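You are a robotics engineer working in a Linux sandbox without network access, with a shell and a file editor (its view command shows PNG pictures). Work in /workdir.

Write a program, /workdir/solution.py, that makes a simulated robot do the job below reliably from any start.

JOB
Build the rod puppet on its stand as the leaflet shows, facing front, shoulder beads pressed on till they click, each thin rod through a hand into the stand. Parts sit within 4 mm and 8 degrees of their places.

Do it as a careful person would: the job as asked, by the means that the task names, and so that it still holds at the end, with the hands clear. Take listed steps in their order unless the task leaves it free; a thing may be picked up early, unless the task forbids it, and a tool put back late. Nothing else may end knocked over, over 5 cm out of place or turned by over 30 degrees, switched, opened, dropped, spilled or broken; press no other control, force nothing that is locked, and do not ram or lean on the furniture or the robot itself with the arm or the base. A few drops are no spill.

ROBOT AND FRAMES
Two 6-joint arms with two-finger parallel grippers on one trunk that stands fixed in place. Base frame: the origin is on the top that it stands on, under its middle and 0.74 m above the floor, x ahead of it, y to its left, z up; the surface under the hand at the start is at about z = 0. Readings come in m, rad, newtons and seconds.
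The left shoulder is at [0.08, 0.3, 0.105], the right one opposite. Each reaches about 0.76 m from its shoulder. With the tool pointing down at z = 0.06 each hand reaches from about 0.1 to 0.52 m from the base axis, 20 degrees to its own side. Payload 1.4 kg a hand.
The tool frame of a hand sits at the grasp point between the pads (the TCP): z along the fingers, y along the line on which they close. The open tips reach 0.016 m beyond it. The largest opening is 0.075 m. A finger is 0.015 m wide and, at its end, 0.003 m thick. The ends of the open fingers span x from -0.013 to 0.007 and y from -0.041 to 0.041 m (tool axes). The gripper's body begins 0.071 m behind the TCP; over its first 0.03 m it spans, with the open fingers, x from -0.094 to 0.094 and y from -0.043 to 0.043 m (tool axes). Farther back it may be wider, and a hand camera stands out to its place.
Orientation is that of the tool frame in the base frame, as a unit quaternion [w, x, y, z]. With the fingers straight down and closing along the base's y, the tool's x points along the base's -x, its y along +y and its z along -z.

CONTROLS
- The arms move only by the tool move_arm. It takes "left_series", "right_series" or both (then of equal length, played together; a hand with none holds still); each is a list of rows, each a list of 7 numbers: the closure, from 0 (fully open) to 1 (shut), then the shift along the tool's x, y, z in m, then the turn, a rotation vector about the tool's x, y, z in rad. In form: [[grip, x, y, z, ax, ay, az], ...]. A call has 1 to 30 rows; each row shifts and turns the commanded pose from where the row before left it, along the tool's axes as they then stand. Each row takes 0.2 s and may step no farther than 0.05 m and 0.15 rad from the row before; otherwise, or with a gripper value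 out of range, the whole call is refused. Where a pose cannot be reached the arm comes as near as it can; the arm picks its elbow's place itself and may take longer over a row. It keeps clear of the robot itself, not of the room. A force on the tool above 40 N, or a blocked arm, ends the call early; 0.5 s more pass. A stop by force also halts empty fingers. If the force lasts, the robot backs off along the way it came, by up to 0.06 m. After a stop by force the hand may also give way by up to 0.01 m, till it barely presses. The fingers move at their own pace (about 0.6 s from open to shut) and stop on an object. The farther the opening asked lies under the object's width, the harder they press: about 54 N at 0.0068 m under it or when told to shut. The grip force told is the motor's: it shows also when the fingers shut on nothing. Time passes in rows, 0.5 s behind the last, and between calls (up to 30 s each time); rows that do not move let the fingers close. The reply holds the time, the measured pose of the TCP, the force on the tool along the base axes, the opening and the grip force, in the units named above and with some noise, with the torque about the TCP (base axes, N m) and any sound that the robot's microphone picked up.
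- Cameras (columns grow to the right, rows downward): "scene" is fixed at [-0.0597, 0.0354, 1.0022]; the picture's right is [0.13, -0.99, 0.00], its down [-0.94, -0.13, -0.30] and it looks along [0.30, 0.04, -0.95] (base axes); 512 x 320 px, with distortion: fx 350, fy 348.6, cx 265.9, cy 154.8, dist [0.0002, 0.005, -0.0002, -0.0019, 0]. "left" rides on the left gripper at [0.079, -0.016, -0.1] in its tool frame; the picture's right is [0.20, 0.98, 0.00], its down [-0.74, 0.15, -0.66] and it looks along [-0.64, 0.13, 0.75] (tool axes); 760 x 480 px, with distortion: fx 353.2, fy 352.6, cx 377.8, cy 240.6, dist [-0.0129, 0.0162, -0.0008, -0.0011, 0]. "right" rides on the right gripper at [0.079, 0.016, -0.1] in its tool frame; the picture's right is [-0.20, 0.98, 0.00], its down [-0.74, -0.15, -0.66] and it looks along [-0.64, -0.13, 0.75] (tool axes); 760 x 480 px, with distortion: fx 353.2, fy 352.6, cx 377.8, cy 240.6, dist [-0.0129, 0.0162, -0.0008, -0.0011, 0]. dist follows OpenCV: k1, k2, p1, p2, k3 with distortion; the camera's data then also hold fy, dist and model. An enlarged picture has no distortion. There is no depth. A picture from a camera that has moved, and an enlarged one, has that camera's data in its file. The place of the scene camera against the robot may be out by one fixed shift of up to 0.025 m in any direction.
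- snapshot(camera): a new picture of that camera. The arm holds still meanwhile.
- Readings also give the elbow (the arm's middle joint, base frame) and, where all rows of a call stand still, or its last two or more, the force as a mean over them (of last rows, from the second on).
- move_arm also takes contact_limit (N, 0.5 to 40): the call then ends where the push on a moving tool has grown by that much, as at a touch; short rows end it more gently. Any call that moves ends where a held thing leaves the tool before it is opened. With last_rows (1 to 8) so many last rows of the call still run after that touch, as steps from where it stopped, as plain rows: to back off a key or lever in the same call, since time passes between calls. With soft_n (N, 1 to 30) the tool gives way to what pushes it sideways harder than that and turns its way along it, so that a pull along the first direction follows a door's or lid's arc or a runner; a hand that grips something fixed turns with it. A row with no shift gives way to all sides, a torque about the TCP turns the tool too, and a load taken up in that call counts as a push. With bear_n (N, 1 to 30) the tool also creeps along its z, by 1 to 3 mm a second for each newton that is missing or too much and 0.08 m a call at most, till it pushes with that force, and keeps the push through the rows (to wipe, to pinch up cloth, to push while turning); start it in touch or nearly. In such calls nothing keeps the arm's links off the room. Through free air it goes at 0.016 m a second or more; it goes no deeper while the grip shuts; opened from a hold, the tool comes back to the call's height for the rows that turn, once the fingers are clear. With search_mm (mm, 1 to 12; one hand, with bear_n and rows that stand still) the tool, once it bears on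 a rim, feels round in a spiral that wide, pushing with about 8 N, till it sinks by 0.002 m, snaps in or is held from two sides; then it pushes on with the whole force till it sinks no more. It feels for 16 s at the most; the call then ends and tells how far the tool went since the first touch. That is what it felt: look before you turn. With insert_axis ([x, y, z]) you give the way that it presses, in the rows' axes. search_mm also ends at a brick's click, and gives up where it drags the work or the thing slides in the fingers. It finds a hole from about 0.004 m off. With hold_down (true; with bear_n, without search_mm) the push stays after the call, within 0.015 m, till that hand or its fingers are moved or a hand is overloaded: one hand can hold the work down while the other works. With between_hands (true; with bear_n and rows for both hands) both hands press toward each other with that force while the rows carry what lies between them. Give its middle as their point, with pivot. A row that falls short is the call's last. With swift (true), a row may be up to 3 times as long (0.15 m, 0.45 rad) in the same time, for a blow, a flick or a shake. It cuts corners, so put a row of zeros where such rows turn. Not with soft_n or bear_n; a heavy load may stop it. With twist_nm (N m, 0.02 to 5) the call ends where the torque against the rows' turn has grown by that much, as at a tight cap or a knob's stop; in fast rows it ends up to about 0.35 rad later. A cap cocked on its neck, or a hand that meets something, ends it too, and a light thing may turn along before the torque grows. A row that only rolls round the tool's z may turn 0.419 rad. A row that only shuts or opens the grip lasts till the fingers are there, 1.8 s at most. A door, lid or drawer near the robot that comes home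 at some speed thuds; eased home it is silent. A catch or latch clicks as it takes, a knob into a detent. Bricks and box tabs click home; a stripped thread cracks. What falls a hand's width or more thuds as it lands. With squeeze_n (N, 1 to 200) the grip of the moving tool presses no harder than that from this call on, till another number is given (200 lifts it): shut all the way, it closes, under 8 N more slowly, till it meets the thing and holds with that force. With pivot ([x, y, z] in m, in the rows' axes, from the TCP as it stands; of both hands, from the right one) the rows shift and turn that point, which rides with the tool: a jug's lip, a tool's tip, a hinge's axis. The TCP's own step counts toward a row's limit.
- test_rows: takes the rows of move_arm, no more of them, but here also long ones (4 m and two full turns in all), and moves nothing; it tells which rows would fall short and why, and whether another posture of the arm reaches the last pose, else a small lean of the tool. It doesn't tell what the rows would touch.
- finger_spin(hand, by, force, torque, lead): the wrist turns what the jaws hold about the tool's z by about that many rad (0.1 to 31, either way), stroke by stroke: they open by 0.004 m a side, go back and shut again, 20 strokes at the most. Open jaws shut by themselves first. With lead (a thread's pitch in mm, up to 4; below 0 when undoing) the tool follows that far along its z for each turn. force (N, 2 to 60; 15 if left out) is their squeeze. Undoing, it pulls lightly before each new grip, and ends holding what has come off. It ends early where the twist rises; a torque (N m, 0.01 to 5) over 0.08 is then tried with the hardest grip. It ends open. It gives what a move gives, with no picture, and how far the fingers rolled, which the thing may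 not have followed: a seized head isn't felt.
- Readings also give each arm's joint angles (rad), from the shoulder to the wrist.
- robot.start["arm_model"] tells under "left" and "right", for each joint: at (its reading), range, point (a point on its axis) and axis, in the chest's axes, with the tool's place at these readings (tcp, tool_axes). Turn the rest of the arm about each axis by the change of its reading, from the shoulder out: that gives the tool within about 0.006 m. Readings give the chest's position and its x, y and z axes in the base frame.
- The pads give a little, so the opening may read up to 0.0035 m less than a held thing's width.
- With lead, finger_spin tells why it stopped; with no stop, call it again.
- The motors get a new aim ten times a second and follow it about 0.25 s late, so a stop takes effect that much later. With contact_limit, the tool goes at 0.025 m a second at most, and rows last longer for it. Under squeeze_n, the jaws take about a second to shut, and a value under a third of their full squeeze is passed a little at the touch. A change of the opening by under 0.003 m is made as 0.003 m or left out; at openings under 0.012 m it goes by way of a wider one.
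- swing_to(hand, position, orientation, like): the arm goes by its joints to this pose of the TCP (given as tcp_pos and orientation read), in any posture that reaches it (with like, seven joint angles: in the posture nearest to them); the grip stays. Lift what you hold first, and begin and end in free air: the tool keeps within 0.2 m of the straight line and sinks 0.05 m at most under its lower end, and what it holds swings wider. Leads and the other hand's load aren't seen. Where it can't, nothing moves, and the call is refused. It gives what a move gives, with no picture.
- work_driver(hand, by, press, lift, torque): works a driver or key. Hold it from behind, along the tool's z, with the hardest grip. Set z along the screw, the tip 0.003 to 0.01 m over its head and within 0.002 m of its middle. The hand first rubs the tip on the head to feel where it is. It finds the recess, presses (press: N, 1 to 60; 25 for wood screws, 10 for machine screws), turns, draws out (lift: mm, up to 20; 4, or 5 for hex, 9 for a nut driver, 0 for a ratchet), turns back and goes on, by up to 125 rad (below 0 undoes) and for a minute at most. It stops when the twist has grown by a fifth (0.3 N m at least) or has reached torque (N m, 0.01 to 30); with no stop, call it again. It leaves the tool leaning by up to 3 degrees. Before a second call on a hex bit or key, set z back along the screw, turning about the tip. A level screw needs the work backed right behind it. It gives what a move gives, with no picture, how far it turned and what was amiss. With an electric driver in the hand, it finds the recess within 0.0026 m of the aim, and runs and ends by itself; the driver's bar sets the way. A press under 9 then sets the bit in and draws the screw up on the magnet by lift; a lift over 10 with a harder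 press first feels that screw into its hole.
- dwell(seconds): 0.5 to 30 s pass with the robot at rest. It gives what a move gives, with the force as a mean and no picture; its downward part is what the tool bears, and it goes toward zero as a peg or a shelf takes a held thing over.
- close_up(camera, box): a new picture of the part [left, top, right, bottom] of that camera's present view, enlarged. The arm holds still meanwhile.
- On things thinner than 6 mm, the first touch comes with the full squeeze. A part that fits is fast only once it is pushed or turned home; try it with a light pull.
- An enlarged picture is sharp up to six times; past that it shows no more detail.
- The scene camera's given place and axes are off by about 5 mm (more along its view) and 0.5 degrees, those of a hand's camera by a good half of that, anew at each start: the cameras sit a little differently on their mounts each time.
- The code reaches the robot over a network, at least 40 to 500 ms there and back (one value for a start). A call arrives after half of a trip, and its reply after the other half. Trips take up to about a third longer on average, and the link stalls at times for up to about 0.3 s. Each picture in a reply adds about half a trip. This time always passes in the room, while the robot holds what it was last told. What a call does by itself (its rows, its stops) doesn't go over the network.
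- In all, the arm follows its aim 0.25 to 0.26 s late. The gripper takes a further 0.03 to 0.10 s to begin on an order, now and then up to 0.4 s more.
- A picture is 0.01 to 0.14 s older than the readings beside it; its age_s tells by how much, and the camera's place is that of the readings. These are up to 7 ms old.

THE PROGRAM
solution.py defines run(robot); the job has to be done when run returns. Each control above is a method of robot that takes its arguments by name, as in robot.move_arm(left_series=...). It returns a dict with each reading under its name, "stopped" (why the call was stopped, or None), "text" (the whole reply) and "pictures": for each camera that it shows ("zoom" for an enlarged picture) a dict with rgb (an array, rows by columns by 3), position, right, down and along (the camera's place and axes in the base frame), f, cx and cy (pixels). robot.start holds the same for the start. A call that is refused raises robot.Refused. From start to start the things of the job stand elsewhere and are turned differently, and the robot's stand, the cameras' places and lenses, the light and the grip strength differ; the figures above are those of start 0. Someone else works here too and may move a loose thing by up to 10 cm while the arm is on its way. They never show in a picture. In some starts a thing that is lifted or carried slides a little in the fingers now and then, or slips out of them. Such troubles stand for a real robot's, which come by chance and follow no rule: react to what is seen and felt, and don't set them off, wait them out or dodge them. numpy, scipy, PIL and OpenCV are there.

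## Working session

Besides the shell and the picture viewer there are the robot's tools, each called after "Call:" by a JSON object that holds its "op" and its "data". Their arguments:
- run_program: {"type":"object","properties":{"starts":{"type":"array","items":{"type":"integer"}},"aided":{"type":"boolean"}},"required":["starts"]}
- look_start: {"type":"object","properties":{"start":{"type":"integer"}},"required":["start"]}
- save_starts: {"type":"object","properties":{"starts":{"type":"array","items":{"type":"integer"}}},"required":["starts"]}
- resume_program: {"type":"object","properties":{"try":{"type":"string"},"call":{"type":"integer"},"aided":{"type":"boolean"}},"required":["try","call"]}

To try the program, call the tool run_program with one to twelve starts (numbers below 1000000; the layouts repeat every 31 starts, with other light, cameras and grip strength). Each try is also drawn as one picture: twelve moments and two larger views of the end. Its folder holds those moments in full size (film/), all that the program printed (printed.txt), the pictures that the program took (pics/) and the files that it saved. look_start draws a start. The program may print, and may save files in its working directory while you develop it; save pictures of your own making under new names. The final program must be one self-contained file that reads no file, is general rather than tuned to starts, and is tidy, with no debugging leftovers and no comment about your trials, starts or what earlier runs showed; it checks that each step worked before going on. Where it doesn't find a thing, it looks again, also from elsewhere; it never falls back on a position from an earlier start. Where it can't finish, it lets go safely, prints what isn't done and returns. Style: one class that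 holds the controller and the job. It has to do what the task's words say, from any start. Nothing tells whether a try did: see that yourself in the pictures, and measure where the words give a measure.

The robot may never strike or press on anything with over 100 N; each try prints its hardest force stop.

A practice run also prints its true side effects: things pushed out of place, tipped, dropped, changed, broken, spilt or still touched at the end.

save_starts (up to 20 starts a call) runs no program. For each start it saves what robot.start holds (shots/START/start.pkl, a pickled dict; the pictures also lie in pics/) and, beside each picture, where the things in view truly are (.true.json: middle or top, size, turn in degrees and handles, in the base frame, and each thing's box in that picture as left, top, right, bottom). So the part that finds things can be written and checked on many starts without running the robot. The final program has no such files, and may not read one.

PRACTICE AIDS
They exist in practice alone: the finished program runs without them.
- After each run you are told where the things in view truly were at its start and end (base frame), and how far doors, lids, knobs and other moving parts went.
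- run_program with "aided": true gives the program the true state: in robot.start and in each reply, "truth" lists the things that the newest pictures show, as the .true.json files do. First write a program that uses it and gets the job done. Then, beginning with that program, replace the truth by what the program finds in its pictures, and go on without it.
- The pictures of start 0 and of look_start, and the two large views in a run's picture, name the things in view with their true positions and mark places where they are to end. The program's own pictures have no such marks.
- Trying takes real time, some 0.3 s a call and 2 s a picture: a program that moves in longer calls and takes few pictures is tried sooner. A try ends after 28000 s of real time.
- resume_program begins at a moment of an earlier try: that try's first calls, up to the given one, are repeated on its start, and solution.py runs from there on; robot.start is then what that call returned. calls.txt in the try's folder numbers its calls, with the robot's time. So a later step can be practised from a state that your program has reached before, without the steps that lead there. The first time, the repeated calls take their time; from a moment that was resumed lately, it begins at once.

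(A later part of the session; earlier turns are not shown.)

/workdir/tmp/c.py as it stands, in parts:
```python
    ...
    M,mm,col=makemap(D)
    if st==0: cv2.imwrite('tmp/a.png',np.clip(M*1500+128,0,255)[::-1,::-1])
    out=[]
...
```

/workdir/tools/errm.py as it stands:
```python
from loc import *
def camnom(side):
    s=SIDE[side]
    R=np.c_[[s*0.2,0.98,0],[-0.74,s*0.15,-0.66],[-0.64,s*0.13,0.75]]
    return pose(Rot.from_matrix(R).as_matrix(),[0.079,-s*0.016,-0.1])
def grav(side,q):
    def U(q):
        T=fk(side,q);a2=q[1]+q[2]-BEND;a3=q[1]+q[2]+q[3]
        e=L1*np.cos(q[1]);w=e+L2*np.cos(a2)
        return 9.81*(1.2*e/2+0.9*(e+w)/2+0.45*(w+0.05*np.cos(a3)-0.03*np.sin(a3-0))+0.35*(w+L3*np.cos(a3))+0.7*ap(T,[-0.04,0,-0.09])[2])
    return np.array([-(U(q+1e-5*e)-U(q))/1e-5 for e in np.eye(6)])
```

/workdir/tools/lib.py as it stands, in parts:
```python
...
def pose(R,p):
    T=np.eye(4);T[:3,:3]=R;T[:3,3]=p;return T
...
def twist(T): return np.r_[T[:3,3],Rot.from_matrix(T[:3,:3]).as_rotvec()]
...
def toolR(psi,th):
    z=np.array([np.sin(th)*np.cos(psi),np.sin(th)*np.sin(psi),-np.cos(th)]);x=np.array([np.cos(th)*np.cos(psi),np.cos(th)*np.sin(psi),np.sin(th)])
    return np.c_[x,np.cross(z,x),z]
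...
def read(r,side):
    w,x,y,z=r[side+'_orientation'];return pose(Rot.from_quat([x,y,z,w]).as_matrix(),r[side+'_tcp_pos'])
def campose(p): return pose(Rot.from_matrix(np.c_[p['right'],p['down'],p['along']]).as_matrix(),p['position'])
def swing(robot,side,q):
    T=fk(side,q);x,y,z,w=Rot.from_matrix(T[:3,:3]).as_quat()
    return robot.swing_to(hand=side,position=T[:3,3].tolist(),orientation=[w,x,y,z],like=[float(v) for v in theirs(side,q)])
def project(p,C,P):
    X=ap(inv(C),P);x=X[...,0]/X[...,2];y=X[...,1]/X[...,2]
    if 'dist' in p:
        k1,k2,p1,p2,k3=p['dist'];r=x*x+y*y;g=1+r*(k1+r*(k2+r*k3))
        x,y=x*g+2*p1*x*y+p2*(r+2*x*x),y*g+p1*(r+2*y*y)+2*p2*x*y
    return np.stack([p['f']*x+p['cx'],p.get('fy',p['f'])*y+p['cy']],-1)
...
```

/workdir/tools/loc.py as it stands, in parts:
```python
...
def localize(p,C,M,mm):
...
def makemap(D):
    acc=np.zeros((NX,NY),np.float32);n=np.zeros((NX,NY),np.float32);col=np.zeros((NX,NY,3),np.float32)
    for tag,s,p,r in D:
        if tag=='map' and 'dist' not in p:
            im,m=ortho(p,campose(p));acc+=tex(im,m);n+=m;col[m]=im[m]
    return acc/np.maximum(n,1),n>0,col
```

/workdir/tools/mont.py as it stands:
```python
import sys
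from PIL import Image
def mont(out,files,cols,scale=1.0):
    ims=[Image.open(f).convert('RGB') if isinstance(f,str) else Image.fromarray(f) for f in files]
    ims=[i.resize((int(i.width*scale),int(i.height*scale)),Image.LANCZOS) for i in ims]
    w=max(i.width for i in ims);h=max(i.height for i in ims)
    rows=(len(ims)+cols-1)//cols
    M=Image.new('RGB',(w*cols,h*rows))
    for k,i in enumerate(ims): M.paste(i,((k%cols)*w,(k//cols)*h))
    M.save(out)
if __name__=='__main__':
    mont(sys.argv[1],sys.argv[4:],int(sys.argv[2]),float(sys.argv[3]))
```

```bash
cd /workdir; cat > solution.py <<'E'
import sys,os;sys.path.insert(0,'/workdir/tools')
from errm import *
def run(robot):
    D=[]
    rng=np.random.default_rng(0)
    cl=lambda r:{k:v for k,v in r.items() if k not in('pictures','text')}
    def snap(side,r,tag=''):
        p=robot.snapshot(camera=side)['pictures'][side];D.append((tag,side,p,cl(r)));return p
    def zoom(side,box,tag='',r={}):
        p=robot.close_up(camera=side,box=box)['pictures']['zoom'];D.append((tag,side,p,cl(r)))
    for s in ('scene','left','right'): D.append(('start',s,robot.start['pictures'][s],cl(robot.start)))
    up=[[0,0,0,-0.02,0,-0.06,0]]*8
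    robot.move_arm(left_series=up,right_series=up)
    park=lambda s:swing(robot,s,np.array([SIDE[s]*0.9,-0.6,1.4,1.3,0,0]))
    home=lambda s:swing(robot,s,np.array([0,-0.5,1.4,1.3,0,0]))
    for s in SIDE: park(s)
    robot.dwell(seconds=1)
    snap('scene',{},'map')
    for x in (120,230,340):
        for y in (40,110,180): zoom('scene',[x,y,x+128,y+80],'map')
    st=int(os.getcwd().split('start')[1])
    if st in(0,8):
        M,mm,col=makemap(D)
        tr={t['name']+str(i):t for i,t in enumerate(robot.start['truth']) if 'tin' not in t['name'].split() and 'leaf' not in t['name'] and 'shirt' not in t['name']}
        tr['stand']=dict(centre=[0.335,0.02,0.01] if st==0 else [0.37,0.05,0.01],size=[0.18,0.1,0.1])
        for s in SIDE:
            home(s)
            for name,t in tr.items():
                c=np.array(t['centre'])
                if (c[1]>0)!=(s=='left'): continue
                used=[]
                for k in range(4):
                    best=None
                    for _ in range(1500):
                        q=rng.uniform([-1.2,-0.9,0.6,0.3,-1.1,-2],[1.2,1.0,2.8,1.48,1.1,2])
                        T=fk(s,q);C=T@camnom(s);x=ap(inv(C),c);d=C[:3,3]-c;d/=np.linalg.norm(d)
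                        pts=ap(T,[[0,0,0.016],[0.09,0,-0.1],[-0.09,0,-0.07],[0,0.06,-0.06],[0,-0.06,-0.06]])
                        zmin=np.where((pts[:,1]<-0.06)&(pts[:,0]>0.28),0.25,0.125)
                        if np.any(pts[:,2]<zmin) or pts[:,0].max()>0.44 or pts[:,0].min()<0.12 or pts[:,1].min()<-0.45 or pts[:,1].max()>0.6: continue
                        if x[2]<0.12 or x[2]>0.36 or abs(x[0]/x[2])>0.8 or not -0.55<x[1]/x[2]<(-0.33 if abs(x[0]/x[2])>0.1 else 0.2): continue
                        sc=d[2]*3 if k==0 else min([np.linalg.norm(d-u) for u in used])-d[2]*(1 if k>1 else 3)
                        if best is None or sc>best[0]: best=(sc,q,d)
                    if best is None: continue
                    _,q,d=best;used.append(d)
                    m=q.copy();m[1]=max(m[1]-0.4,-1.2);m[2]-=0.25
                    try:
                        swing(robot,s,m);swing(robot,s,q)
                        r=robot.dwell(seconds=1.5);r['q']=q;p=snap(s,r,'cal')
                        o=localize(p,campose(p),M,mm)
                        if o is not None:
                            u=project(p,o[0],c);h=np.clip(353*(max(t['size'])*0.6+0.008)/ap(inv(o[0]),c)[2],40,200);w=h*760/480
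                            u=np.clip(u,[w,h],[760-w,480-h])
                            zoom(s,[int(u[0]-w),int(u[1]-h),int(u[0]+w),int(u[1]+h)],name,dict(truth=t))
                        swing(robot,s,m)
                    except robot.Refused as e: pass
            home(s);park(s)
    else:
        for s in SIDE:
            home(s)
        for s in SIDE:
            o='left' if s=='right' else 'right'
            for g in (0,0.3,0.6,0.85,1,0):
                r=robot.move_arm(**{s+'_series':[[g,0,0,0,0,0,0]]*3});snap(s,r,'fingers')
                if g in(0,0.6): zoom(s,[240,130,520,306],'fingerz',r)
        for s in ['left']:
            swing(robot,'right',np.array([0.95,-0.7,1.8,1.15,0,0]))
            for q in ([-0.5,-0.1,1.3,1.3,0,0],[-0.5,-0.1,1.3,1.3,0,1.57],[-0.5,-0.1,1.3,1.3,0,-1.57],[-0.5,0.1,1.5,0.7,-1.4,0]):
                swing(robot,s,np.array(q));r=robot.dwell(seconds=1.5);snap('left',r,'cal');snap('right',r,'other')
            park('right')
        s='left';L=[]
        for q0,pic in((ik(s,pose(toolR(np.radians(135),np.radians(-38)),[0.33,0.03,0.22])),0),(ik(s,pose(toolR(np.radians(20),np.radians(40)),[0.33,0.1,0.15])),1)):
            swing(robot,s,q0);qc=q0.copy()
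            for i in range(50 if pic else 150):
                qn=q0+rng.normal(0,1,6)*[0.008,0.015,0.018,0.008,0.01,0.01] if i%3==0 else qc+rng.normal(0,0.003,6)
                n=1+i%2*2
                rows=[[0]+twist(inv(fk(s,qc+(qn-qc)*k/n))@fk(s,qc+(qn-qc)*(k+1)/n)).tolist() for k in range(n)]+[[0]*7]*2
                r=robot.move_arm(left_series=rows);qc=qn;r['q']=qc;L.append(cl(r))
                if pic: snap(s,r,'fric')
        pickle.dump(L,open('fric.pkl','wb'))
    pickle.dump(D,open('data.pkl','wb'))
E
```

```text
(no output)
```

Call:
{"op": "run_program", "data": {"starts": [0,8,13], "aided": true}}

```text
start 0: the program ran to its end; ended at 238 s after 242 calls; force stops 0; side effects: none; picture: runs/006_start0/film.png
truly, at the start (base frame, m): thick main rod middle [0.392, -0.166, 0.101], turned -99.0 degrees; batik puppet skirt middle [0.185, 0.06, 0.039], turned -83.0 degrees; red sash ring middle [0.247, 0.126, 0.007], turned 142.0 degrees; green puppet torso middle [0.341, 0.271, 0.027], turned -53.0 degrees; blue collar middle [0.241, 0.307, 0.006], turned -45.0 degrees; white-faced puppet head middle [0.334, 0.16, 0.036], turned 126.0 degrees; gold puppet crown middle [0.393, 0.372, 0.021], turned 37.0 degrees; red-cuffed puppet arm middle [0.117, -0.109, 0.054], turned -64.0 degrees; thin hand rod middle [0.379, -0.243, 0.07], turned -99.0 degrees; blue-cuffed puppet arm middle [0.157, -0.192, 0.054], turned -64.0 degrees; thin hand rod middle [0.368, -0.312, 0.07], turned -99.0 degrees; red shoulder bead middle [0.26, -0.335, 0.008], turned -99.0 degrees; red shoulder bead middle [0.298, -0.358, 0.008], turned 131.0 degrees; rod holder middle [0.375, -0.239, 0.013], turned -99.0 degrees; red paint tin middle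 [0.604, -0.388, 0.025], turned -99.0 degrees; white paint tin middle [0.568, -0.449, 0.025], turned -59.0 degrees
truly, at the end (base frame, m): thick main rod middle [0.392, -0.166, 0.101], turned -99.0 degrees; batik puppet skirt middle [0.185, 0.06, 0.039], turned -83.0 degrees; red sash ring middle [0.247, 0.126, 0.007], turned 142.0 degrees; green puppet torso middle [0.341, 0.271, 0.027], turned -53.0 degrees; blue collar middle [0.241, 0.307, 0.006], turned -45.0 degrees; white-faced puppet head middle [0.334, 0.16, 0.036], turned 126.0 degrees; gold puppet crown middle [0.393, 0.372, 0.021], turned 37.0 degrees; red-cuffed puppet arm middle [0.117, -0.109, 0.054], turned -64.0 degrees; thin hand rod middle [0.379, -0.243, 0.07], turned -99.0 degrees; blue-cuffed puppet arm middle [0.157, -0.192, 0.054], turned -64.0 degrees; thin hand rod middle [0.368, -0.312, 0.07], turned -99.0 degrees; red shoulder bead middle [0.26, -0.335, 0.008], turned -99.0 degrees; red shoulder bead middle [0.298, -0.358, 0.008], turned 131.0 degrees

start 8: the program crashed; ended at 153 s after 152 calls; force stops 0; side effects: none; picture: runs/006_start8/film.png
truly, at the start (base frame, m): thick main rod middle [0.454, -0.16, 0.101], turned -130.0 degrees; batik puppet skirt middle [0.362, 0.204, 0.039], turned 63.0 degrees; red sash ring middle [0.294, 0.29, 0.007], turned -8.0 degrees; green puppet torso middle [0.178, 0.423, 0.027], turned 67.0 degrees; blue collar middle [0.49, 0.289, 0.006], turned 69.0 degrees; white-faced puppet head middle [0.236, 0.19, 0.036], turned -101.0 degrees; gold puppet crown middle [0.529, 0.484, 0.021], turned -121.0 degrees; red-cuffed puppet arm middle [0.16, -0.111, 0.054], turned -75.0 degrees; thin hand rod middle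 [0.405, -0.22, 0.07], turned -130.0 degrees; blue-cuffed puppet arm middle [0.183, -0.2, 0.054], turned -76.0 degrees; thin hand rod middle [0.36, -0.274, 0.07], turned -130.0 degrees; red shoulder bead middle [0.269, -0.246, 0.008], turned -103.0 degrees; red shoulder bead middle [0.238, -0.372, 0.008], turned -140.0 degrees; rod holder middle [0.402, -0.215, 0.013], turned -130.0 degrees; white paint tin middle [0.604, -0.414, 0.025], turned -59.0 degrees; red paint tin middle [0.639, -0.353, 0.025], turned -99.0 degrees
truly, at the end (base frame, m): thick main rod middle [0.454, -0.16, 0.101], turned -130.0 degrees; batik puppet skirt middle [0.362, 0.204, 0.039], turned 63.0 degrees; red sash ring middle [0.294, 0.29, 0.007], turned -8.0 degrees; blue collar middle [0.49, 0.289, 0.006], turned 69.0 degrees; white-faced puppet head middle [0.236, 0.19, 0.036], turned -101.0 degrees; gold puppet crown middle [0.529, 0.484, 0.021], turned -121.0 degrees; red-cuffed puppet arm middle [0.16, -0.111, 0.054], turned -75.0 degrees; thin hand rod middle [0.405, -0.22, 0.07], turned -130.0 degrees; blue-cuffed puppet arm middle [0.183, -0.2, 0.054], turned -76.0 degrees; thin hand rod middle [0.36, -0.274, 0.07], turned -130.0 degrees; red shoulder bead middle [0.269, -0.246, 0.008], turned -103.0 degrees; red shoulder bead middle [0.238, -0.372, 0.008], turned -140.0 degrees; rod holder middle [0.402, -0.215, 0.013], turned -130.0 degrees; arm holder middle [0.18, -0.153, 0.042], turned -75.0 degrees; white paint tin middle [0.604, -0.414, 0.025], turned -59.0 degrees; red paint tin middle [0.639, -0.353, 0.025], turned -99.0 degrees
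Traceback (most recent call last):
  File "solution.py", line 41, in run
    sc=d[2]*3 if k==0 else min([np.linalg.norm(d-u) for u in used])-d[2]*(1 if k>1 else 3)
                           ~~~^^^^^^^^^^^^^^^^^^^^^^^^^^^^^^^^^^^^^
ValueError: min() iterable argument is empty

start 13: the program ran to its end; ended at 453 s after 316 calls; force stops 0; side effects: none; picture: runs/006_start13/film.png
truly, at the start (base frame, m): thick main rod middle [0.389, -0.198, 0.101], turned -96.0 degrees; batik puppet skirt middle [0.318, 0.193, 0.039], turned 135.0 degrees; red sash ring middle [0.137, 0.0, 0.007], turned -120.0 degrees; green puppet torso middle [0.208, 0.047, 0.027], turned 67.0 degrees; white-faced puppet head middle [0.408, 0.363, 0.036], turned -65.0 degrees; gold puppet crown middle [0.46, 0.205, 0.021], turned -69.0 degrees; red-cuffed puppet arm middle [0.14, -0.158, 0.054], turned -67.0 degrees; thin hand rod middle [0.382, -0.275, 0.07], turned -96.0 degrees; blue-cuffed puppet arm middle [0.175, -0.243, 0.054], turned -68.0 degrees; thin hand rod middle [0.375, -0.345, 0.07], turned -96.0 degrees; red shoulder bead middle [0.186, -0.34, 0.008], turned 101.0 degrees; red shoulder bead middle [0.215, -0.31, 0.008], turned -148.0 degrees; rod holder middle [0.377, -0.272, 0.013], turned -96.0 degrees; red paint tin middle [0.604, -0.388, 0.025], turned -99.0 degrees; arm holder middle [0.166, -0.197, 0.042], turned -68.0 degrees; puppet leaflet middle [0.621, -0.026, 0.133], turned -99.0 degrees
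truly, at the end (base frame, m): thick main rod middle [0.389, -0.198, 0.101], turned -96.0 degrees; batik puppet skirt middle [0.318, 0.193, 0.039], turned 135.0 degrees; red sash ring middle [0.137, 0.0, 0.007], turned -120.0 degrees; green puppet torso middle [0.208, 0.047, 0.027], turned 67.0 degrees; blue collar middle [0.286, 0.385, 0.006], turned 17.0 degrees; white-faced puppet head middle [0.408, 0.363, 0.036], turned -65.0 degrees; gold puppet crown middle [0.46, 0.205, 0.021], turned -69.0 degrees; red-cuffed puppet arm middle [0.14, -0.158, 0.054], turned -67.0 degrees; thin hand rod middle [0.382, -0.275, 0.07], turned -96.0 degrees; blue-cuffed puppet arm middle [0.175, -0.243, 0.054], turned -68.0 degrees; thin hand rod middle [0.375, -0.345, 0.07], turned -96.0 degrees; red shoulder bead middle [0.186, -0.34, 0.008], turned 101.0 degrees; red shoulder bead middle [0.215, -0.31, 0.008], turned -148.0 degrees; puppet leaflet middle [0.621, -0.026, 0.133], turned -99.0 degrees; arm holder middle [0.166, -0.197, 0.042], turned -68.0 degrees; rod holder middle [0.377, -0.272, 0.013], turned -96.0 degrees
```

```bash
cd /workdir; cat > tools/prep.py <<'E'
import sys,time
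from errm import *
from mont import mont
def prep(path):
    D=pickle.load(open(path,'rb'));S0=campose(D[0][2]);M,mm,col=makemap(D)
    out=[]
    for i,(tag,s,p,r) in enumerate(D):
        if s!='scene' and 'dist' in p and tag!='start':
            o=localize(p,campose(p),M,mm)
            if o is not None: out.append((i,o))
    def remap(P,v):
        d=(P-S0[:3,3])@rot([v[0],v[1],0]).T;c=S0[:3,3];return c+d*(-c[2]/d[:,2])[:,None]
    def pnp(o,v):
        P=remap(o[5],v);C=inv(o[0]);rv,t=cv2.solvePnPRefineLM(P,np.ascontiguousarray(o[4])*350,np.diag([350,350,1.]),None,Rot.from_matrix(C[:3,:3]).as_rotvec()[:,None].copy(),C[:3,3:].copy(),(3,50,1e-12))
        C=pose(rot(rv.ravel()),t.ravel());Y=ap(C,P);return inv(C),((Y[:,:2]/Y[:,2:]-o[4])*350).ravel()
    s=least_squares(lambda v:np.concatenate([pnp(o,v)[1] for i,o in out]),[0.001,0.001],diff_step=0.05,loss='soft_l1',f_scale=0.3)
    print(len(out),'tilt',np.degrees(s.x),np.sqrt(np.mean(s.fun**2)))
    for i,o in out:
        C=pnp(o,s.x)[0];D[i][2]['C']=C;D[i][2]['n']=o[1]
        j=i+1
        while j<len(D) and 'dist' not in D[j][2] and D[j][1]==D[i][1]: D[j][2]['C']=C;j+=1
    for d in D:
        if d[1]=='scene': d[2]['C']=pose(rot([s.x[0],s.x[1],0])@S0[:3,:3],S0[:3,3])
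    return D
if __name__=='__main__':
    pickle.dump(prep(sys.argv[1]),open(sys.argv[2],'wb'))
E
python3 tools/prep.py runs/006_start0/data.pkl tmp/g0.pkl & python3 tools/prep.py runs/006_start13/data.pkl tmp/g13.pkl; wait; python3 - <<'E'
import sys;sys.path.insert(0,'tools')
from prep import *
D=pickle.load(open('tmp/g0.pkl','rb'))
Z=[(i,d) for i,d in enumerate(D) if d[1]!='scene' and 'dist' not in d[2]]
ims=[]
for i,d in Z:
    im=d[2]['rgb'][::-1,::-1][:,100:660].copy();cv2.putText(im,str(i),(5,40),0,1.4,(255,255,0),3);ims.append(im)
print([(i,d[0][:14]) for i,d in Z])
mont('tmp/a.png',ims[:28],6,0.56);mont('tmp/b.png',ims[28:],6,0.56)
E
```

```text
33 tilt [-0.3503581  -0.00432787] 0.1387905137837192
57 tilt [ 0.33764214 -0.10813224] 0.16562339922831212
[(14, 'batik puppet s'), (16, 'batik puppet s'), (18, 'batik puppet s'), (20, 'red sash ring2'), (22, 'red sash ring2'), (24, 'red sash ring2'), (26, 'green puppet t'), (29, 'green puppet t'), (31, 'green puppet t'), (33, 'blue collar4'), (35, 'blue collar4'), (37, 'blue collar4'), (39, 'blue collar4'), (41, 'white-faced pu'), (44, 'white-faced pu'), (46, 'gold puppet cr'), (48, 'gold puppet cr'), (50, 'gold puppet cr'), (52, 'stand'), (54, 'stand'), (56, 'stand'), (58, 'stand'), (60, 'thick main rod'), (62, 'thick main rod'), (64, 'thick main rod'), (66, 'thin hand rod8'), (68, 'thin hand rod1'), (70, 'thin hand rod1'), (72, 'red shoulder b'), (74, 'red shoulder b'), (76, 'rod holder13'), (78, 'rod holder13'), (80, 'rod holder13')]
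```

View /workdir/tmp/a.png

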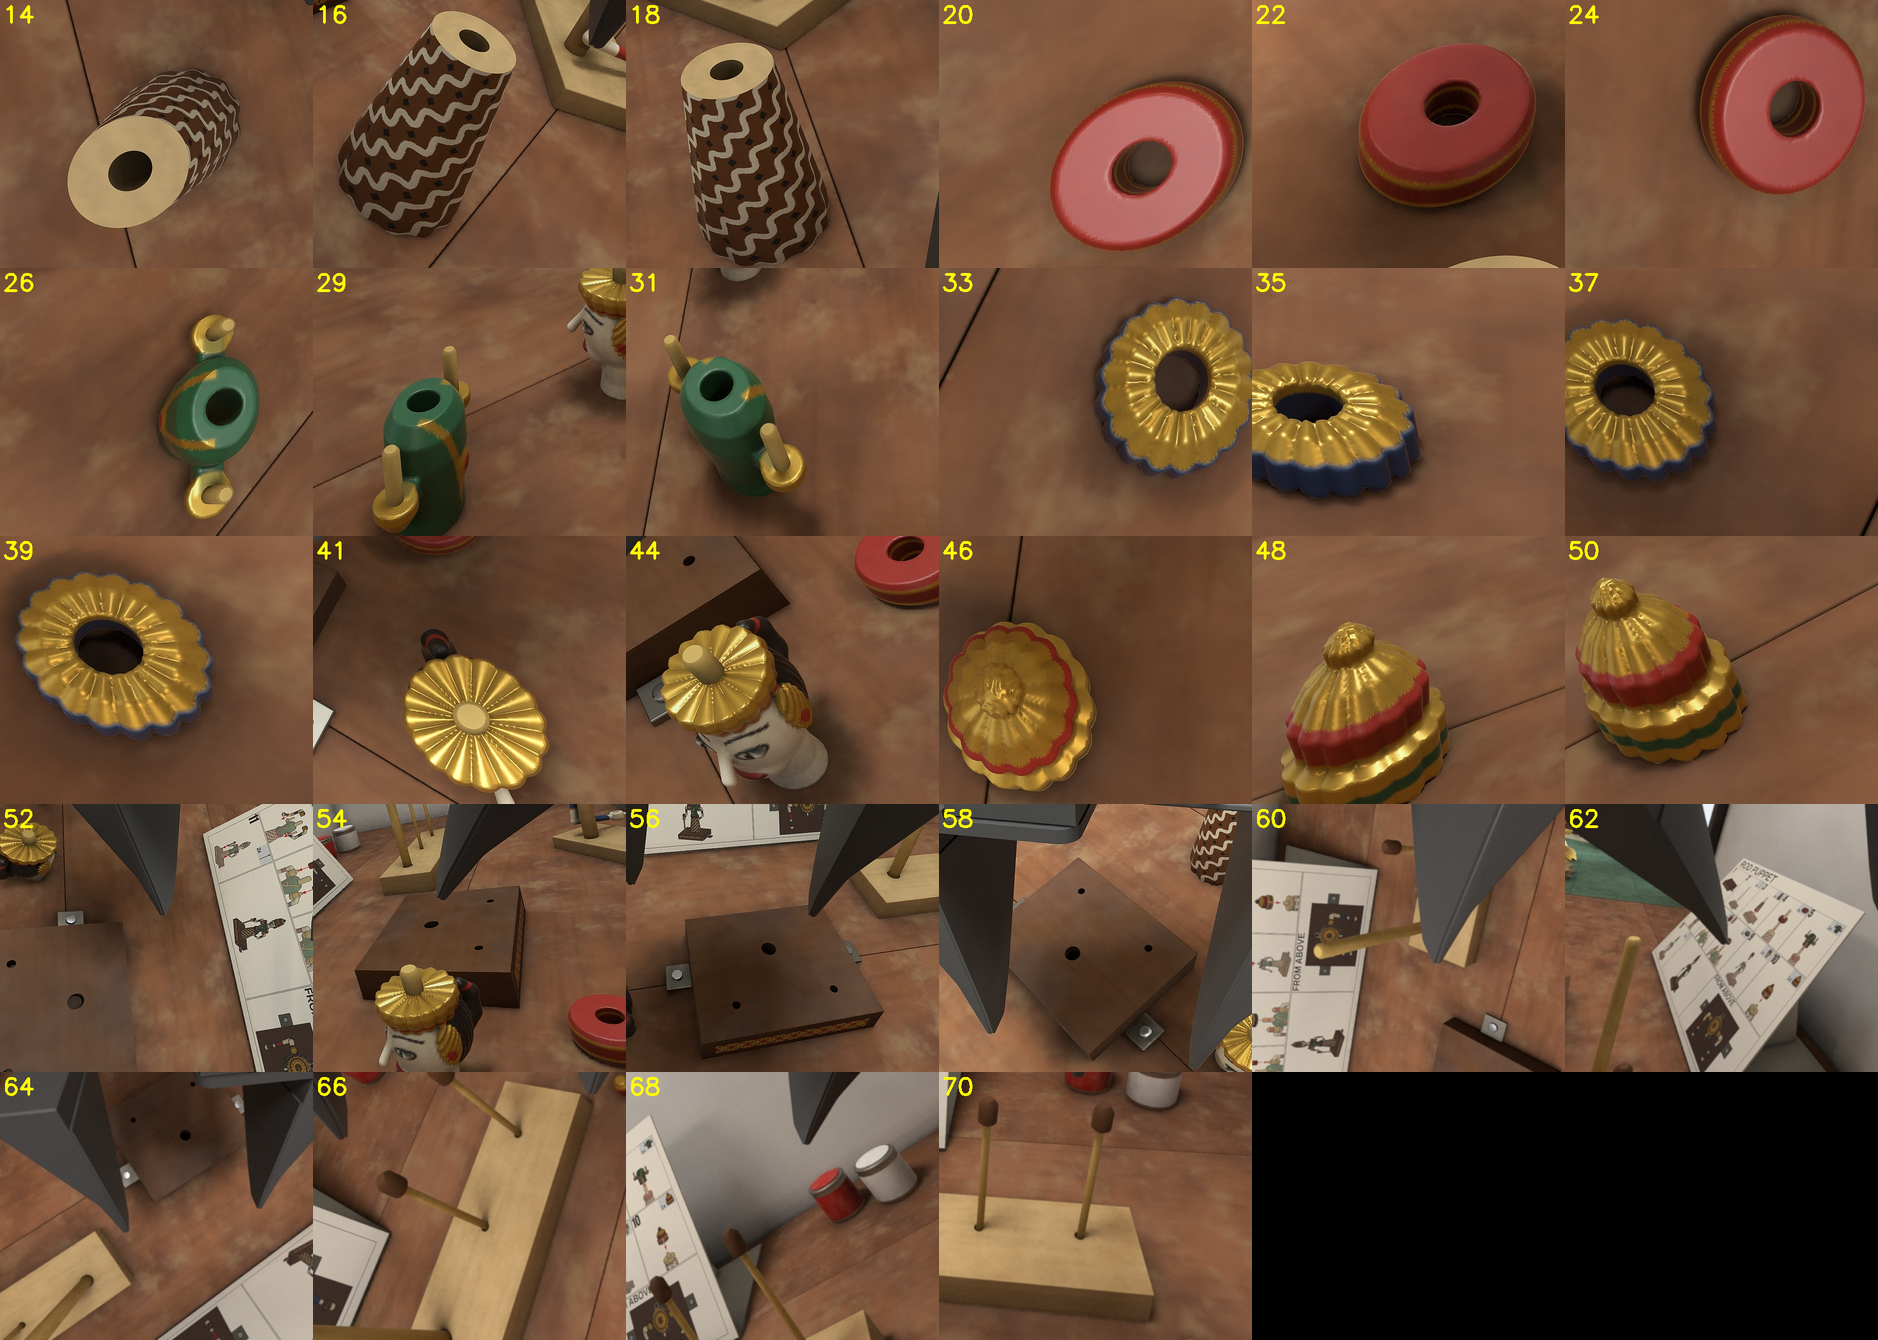

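```bash
cd /workdir; python3 - <<'E'
import sys;sys.path.insert(0,'tools')
from prep import *
np.set_printoptions(precision=1,suppress=True,linewidth=200)
D=pickle.load(open('tmp/g13.pkl','rb'))
mont('tmp/a.png',[d[2]['rgb'] for d in D if d[0] in('fingers','fingerz') and d[1]=='left'][:7:]+[d[2]['rgb'][::-1,::-1] for d in D if d[0]=='other'][:2],3,0.8)
L=pickle.load(open('runs/006_start13/fric.pkl','rb'))
Qc=np.array([r['q'] for r in L]);Qr=np.array([ik('left',read(r,'left')) for r in L]);Qj=np.array([own('left',r['left_joint angles']) for r in L])
print('ik-joint',(Qr-Qj).mean(0)*1000,(Qr-Qj).std(0)*1000)
for sl in (slice(0,150),slice(150,200)):
  for j in range(6):
    c,q=Qc[sl,j],(Qr[sl,j]+Qj[sl,j])/2
    s=least_squares(lambda v:np.clip(q[:-1],c[1:]-v[0]-v[1],c[1:]-v[0]+v[1])-q[1:],[0,0.003])
    print(j,'bias,band',s.x*1000,'rms',(s.fun.std()*1000).round(2),'max lag',(np.abs(c-q-s.x[0]).max()*1000).round(1))
for i in range(20,40): print(((Qc[i]-Qc[0])*1000)[:4],((Qr[i]-Qc[0])*1000)[:4],(Qc[i]-Qr[i])*1000)
# stiffness
def jac(q):
    T=fk('left',q);return np.array([np.r_[(fk('left',q+1e-5*e)[:3,3]-T[:3,3]),Rot.from_matrix(fk('left',q+1e-5*e)[:3,:3]@T[:3,:3].T).as_rotvec()]/1e-5 for e in np.eye(6)]).T
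tau=np.array([jac(q).T@np.r_[r['left_contact_force'],r['left_ft_torque']] for q,r in zip(Qr,L)])
for j in range(6): print('k',j,np.polyfit((Qc-Qr)[:150,j],-tau[:150,j],1))
F=[d for d in D if d[0]=='fric']
X=inv(read(F[0][3],'left'))@campose(F[0][2])
E=np.array([ik('left',d[2]['C']@inv(X))-ik('left',campose(d[2])@inv(X)) for d in F]);print('true-read joints sd',E.std(0)*1000)
print('tcp',np.std([(d[2]['C']@inv(X))[:3,3]-read(d[3],'left')[:3,3] for d in F],0)*1e4,'(0.1mm)')
print([np.corrcoef(E[:,j],(Qc-Qr)[150:,j])[0,1].round(2) for j in range(6)])
E
```

```text
ik-joint [ 0.1  0.  -0.2  0.3 -0.   0.2] [0.9 1.1 1.5 1.4 1.2 1.3]
0 bias,band [-0.3  5.2] rms 2.0 max lag 11.4
1 bias,band [-3.8 17.9] rms 1.36 max lag 23.7
2 bias,band [-4.3 17.4] rms 3.1 max lag 31.0
3 bias,band [ 1.5 14.4] rms 1.32 max lag 18.7
4 bias,band [-0.9  9.8] rms 1.96 max lag 17.2
5 bias,band [-1.1 12.1] rms 1.52 max lag 17.7
0 bias,band [0.8 6.1] rms 1.63 max lag 8.2
1 bias,band [-2.6 16. ] rms 1.19 max lag 19.7
2 bias,band [ 0.3 12.2] rms 1.35 max lag 16.6
3 bias,band [-2.6  8.6] rms 1.99 max lag 14.6
4 bias,band [ 2.5 15.4] rms 0.83 max lag 18.8
5 bias,band [1.6 9.5] rms 1.85 max lag 13.8
[-14.6   8.  -17.5  -2.1] [-16.3  17.3 -16.2  -0.6] [ 1.8 -9.2 -1.3 -1.5  3.6 -2.6]
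[-12.4   5.9 -21.8  -9.1] [-14.4  15.5 -13.7  -3.8] [ 2.  -9.7 -8.  -5.3 -6.  -4.3]
[-11.3   9.8 -21.8  -6. ] [-11.8  15.1 -12.3  -5. ] [ 0.5 -5.2 -9.5 -0.9 -0.8 -1.2]
[-18.4  13.5 -20.8  -4.7] [-14.2  14.5 -12.2  -5.4] [-4.2 -1.  -8.6  0.7  2.  -1.7]
[  1.5  -3.4 -45.8  -1.7] [ -9.4  12.5 -15.3  -3.2] [ 10.9 -15.9 -30.4   1.5  -3.2   2.8]
[  0.7  -3.2 -48.3  -3.2] [ -9.   14.  -20.9  -1.1] [  9.6 -17.2 -27.4  -2.1  -4.3  -0.4]
[  1.6  -3.5 -51.9 -10.4] [ -2.   12.7 -29.8  -4.2] [  3.6 -16.2 -22.1  -6.2  -0.8  -2.6]
[-5.2 -1.6 21.2 -1.2] [-5.3 11.8 11.7 -4. ] [  0.  -13.3   9.5   2.8   7.3 -11.9]
[-0.3  1.2 24.4 -1.1] [-3.5 12.3 13.5 -2.5] [  3.2 -11.1  10.9   1.4   6.7  -8.2]
[ 1.5  0.7 19.9  2. ] [-4.1 12.  14.3 -2.9] [  5.7 -11.2   5.7   4.9   0.5  -8.3]
[ -2.6 -13.7  -0.5  -2.4] [-3.3  1.9 12.9 -2.8] [  0.7 -15.6 -13.3   0.3  -0.8   9.2]
[-4.1 -9.5  0.6 -3.9] [-4.9  0.5 14.4 -4. ] [  0.8 -10.  -13.8   0.1  -5.1   4.6]
[-0.8 -9.6 -0.3  1.1] [-3.3  0.3 14.2 -3.6] [  2.5  -9.9 -14.5   4.6  -8.    1.6]
[ -4.8  10.8 -23.5  -5.7] [-4.1  2.2  1.5 -4.4] [ -0.7   8.6 -25.   -1.4  -3.5   8.8]
[ -2.4   9.3 -23.   -9.6] [-3.4  2.2 -5.4 -4.1] [  1.    7.1 -17.6  -5.5  -4.7  11.6]
[ -2.   16.3 -25.3  -7.9] [-4.5  0.9 -3.4 -7.1] [  2.5  15.4 -22.   -0.8  -6.4  13.1]
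[ -1.1  -6.4 -27.1  23.7] [-3.9  1.3 -6.5  8.6] [  2.8  -7.7 -20.7  15.1   4.5 -11.9]
[ -3.   -4.4 -28.6  27.8] [-3.9  1.5 -7.5  9.4] [  0.9  -5.9 -21.2  18.3   7.5 -12.4]
[ -4.4  -7.4 -30.7  23.4] [ -5.7   3.3 -11.   12.1] [  1.3 -10.7 -19.7  11.2   8.9  -8.5]
[-11.1 -15.7 -43.4  -8.6] [ -7.6   2.1 -25.    7.8] [ -3.4 -17.9 -18.3 -16.4  -9.8  -2.9]
k 0 [36.6  0. ]
k 1 [-6.9 -0.2]
k 2 [79.6  0.2]
k 3 [25.7 -0. ]
k 4 [ 1.6 -0. ]
k 5 [5.9 0. ]
true-read joints sd [2.2 0.7 0.9 1.  1.3 1.5]
tcp [4.7 7.3 3. ] (0.1mm)
[np.float64(-0.83), np.float64(-0.53), np.float64(-0.05), np.float64(0.13), np.float64(-0.28), np.float64(-0.67)]
```

View /workdir/tmp/a.png

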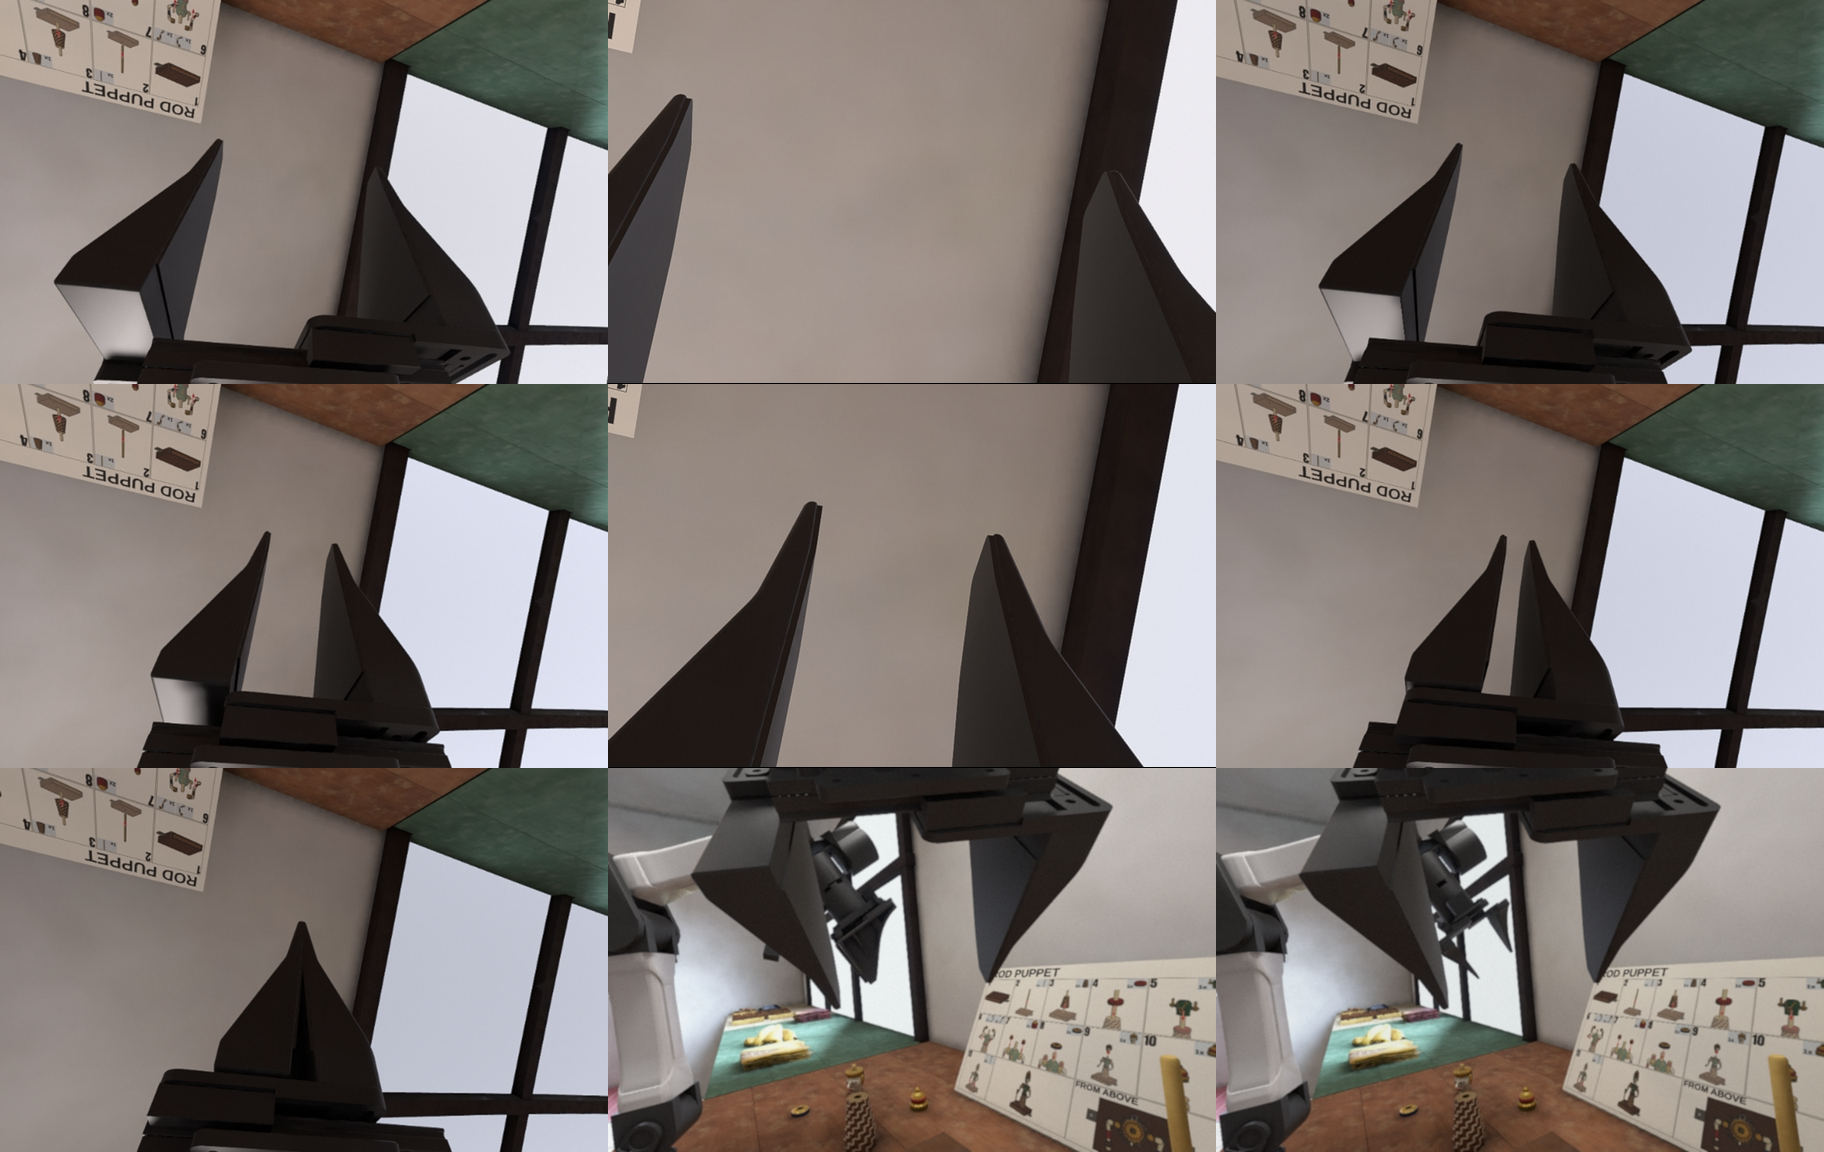

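```bash
cd /workdir; python3 - <<'E'
s=open('solution.py').read()
a=s.index("    else:\n        for s in SIDE:\n            home(s)")
b=s.index("    pickle.dump(D,")
new='''    elif st==13:
        M,mm,col=makemap(D)
        for s in SIDE: home(s)
        for k,(psi,th,g) in enumerate(((170,-20,0),(170,-20,0.8),(90,-10,0),(215,-20,0),(20,35,0))):
            ql=ik('left',pose(toolR(np.radians(psi),np.radians(th)),[0.33,0.12,0.14]));Tl=fk('left',ql)
            swing(robot,'left',ql);r=robot.move_arm(left_series=[[g,0,0,0,0,0,0]]*6);snap('left',r,'held')
            c=ap(Tl,[-0.01,0,-0.06])
            best=None
            for _ in range(4000):
                q=rng.uniform([-0.6,-0.9,0.6,0.3,-1.1,-2],[1.2,1.0,2.8,1.48,1.1,2])
                T=fk('right',q);C=T@camnom('right');x=ap(inv(C),c);d=C[:3,3]-c;d/=np.linalg.norm(d)
                pts=ap(T,[[0,0,0.016],[0.09,0,-0.1],[-0.09,0,-0.07],[0,0.06,-0.06],[0,-0.06,-0.06]])
                zmin=np.where((pts[:,1]<-0.1)&(pts[:,0]>0.31),0.25,0.125)
                if np.any(pts[:,2]<zmin) or pts[:,0].max()>0.44 or pts[:,0].min()<0.12 or pts[:,1].max()>-0.03: continue
                if x[2]<0.12 or abs(x[0]/x[2])>0.5 or not -0.5<x[1]/x[2]<-0.3: continue
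                sc=-d[2]-np.linalg.norm(x)
                if best is None or sc>best[0]: best=(sc,q)
            swing(robot,'right',best[1]);r=robot.move_arm(right_series=[[1,0,0,0,0,0,0]]*6);p=snap('right',r,'other')
            o=localize(p,campose(p),M,mm)
            for c,sz in ((c,0.11),(ap(Tl,[-0.01,0,-0.02]),0.055)):
                u=project(p,o[0] if o else campose(p),c);h=np.clip(353*sz/np.linalg.norm(c-p['position']),40,200);w=h*760/480
                u=np.clip(u,[w,h],[760-w,480-h]);zoom('right',[int(u[0]-w),int(u[1]-h),int(u[0]+w),int(u[1]+h)],'grip')
    else:
        s='left';L=[]
        T0=pose(toolR(np.radians(150),np.radians(-28)),[0.33,0.08,0.17]);q0=ik(s,T0);home(s)
        swing(robot,s,q0);qc=q0.copy()
        def at(d):
            T=T0.copy();T[:3,3]+=d;return ik(s,T)
        def play(qs,tag,qt,pic=1):
            nonlocal qc
            rows=[]
            for q in qs: rows.append([0.5]+twist(inv(fk(s,qc))@fk(s,q)).tolist());qc=q
            r=robot.move_arm(left_series=rows);r['q']=qt;r['tag']=tag;L.append(cl(r))
            if pic: snap(s,r,tag)
        band=np.array([6,17,17,13,13,12])*1e-3
        sg=np.sign(at([0,0,-0.01])-q0+1e-6)
        for mode in 'ABCD':
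            for i in range(10):
                d=rng.normal(0,0.0015,3);qt=at(d)
                if mode=='A': qs=[qt-sg*band*3*f for f in(.6,1,1,.8,.6,.4,.25,.15,.07,0,0,0)]
                if mode=='B': qs=[qt+sg*band*1.7*(-1)**k*(1-k/14) for k in range(15)]
                if mode=='C': qs=[qt+sg*band*1.7*(-1)**(k//2)*(1-(k//2)/10) for k in range(22)]
                if mode=='D': qs=[at(d+[0,0,0.03*f])-np.array([1,0,0,0,0,0])*0.025*f for f in(.5,1,.9,.7,.5,.3,.15,.05,0,0,0)]
                play(qs,mode,qt)
                if i%2: play([qt]*8,mode+'w',qt,0)
                ff=sg*band*(np.abs(at([0,0,-0.01])-q0)>0.002) if mode in 'BC' else 0
                play([at(d+[0,0,-0.0015*k])+ff for k in (0,1,2,3,4,4)],mode+'2',at(d+[0,0,-0.006]))
        pickle.dump(L,open('fric.pkl','wb'))
'''
s=s[:a]+new+s[b:]
s=s.replace("if st in(0,8):","if st in(3,10):").replace("for u in used])","for u in used]+[2])").replace("for s in SIDE:\n            home(s)\n            for name","tr={k:v for k,v in tr.items() if any(w in k for w in(('cuffed','bead','torso') if st==10 else ('cuffed','head','stand')))}\n        for s in SIDE:\n            home(s)\n            for name").replace("for k in range(4):","for k in range(6):").replace("[0.37,0.05,0.01]","[0.37,0.13,0.01]").replace("range(1500)","range(3000)").replace("for x in (120,230,340):\n        for y in (40,110,180)","for x in (130,250,370):\n        for y in (60,135,210)")
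open('solution.py','w').write(s)
E
```

```text
(no output)
```

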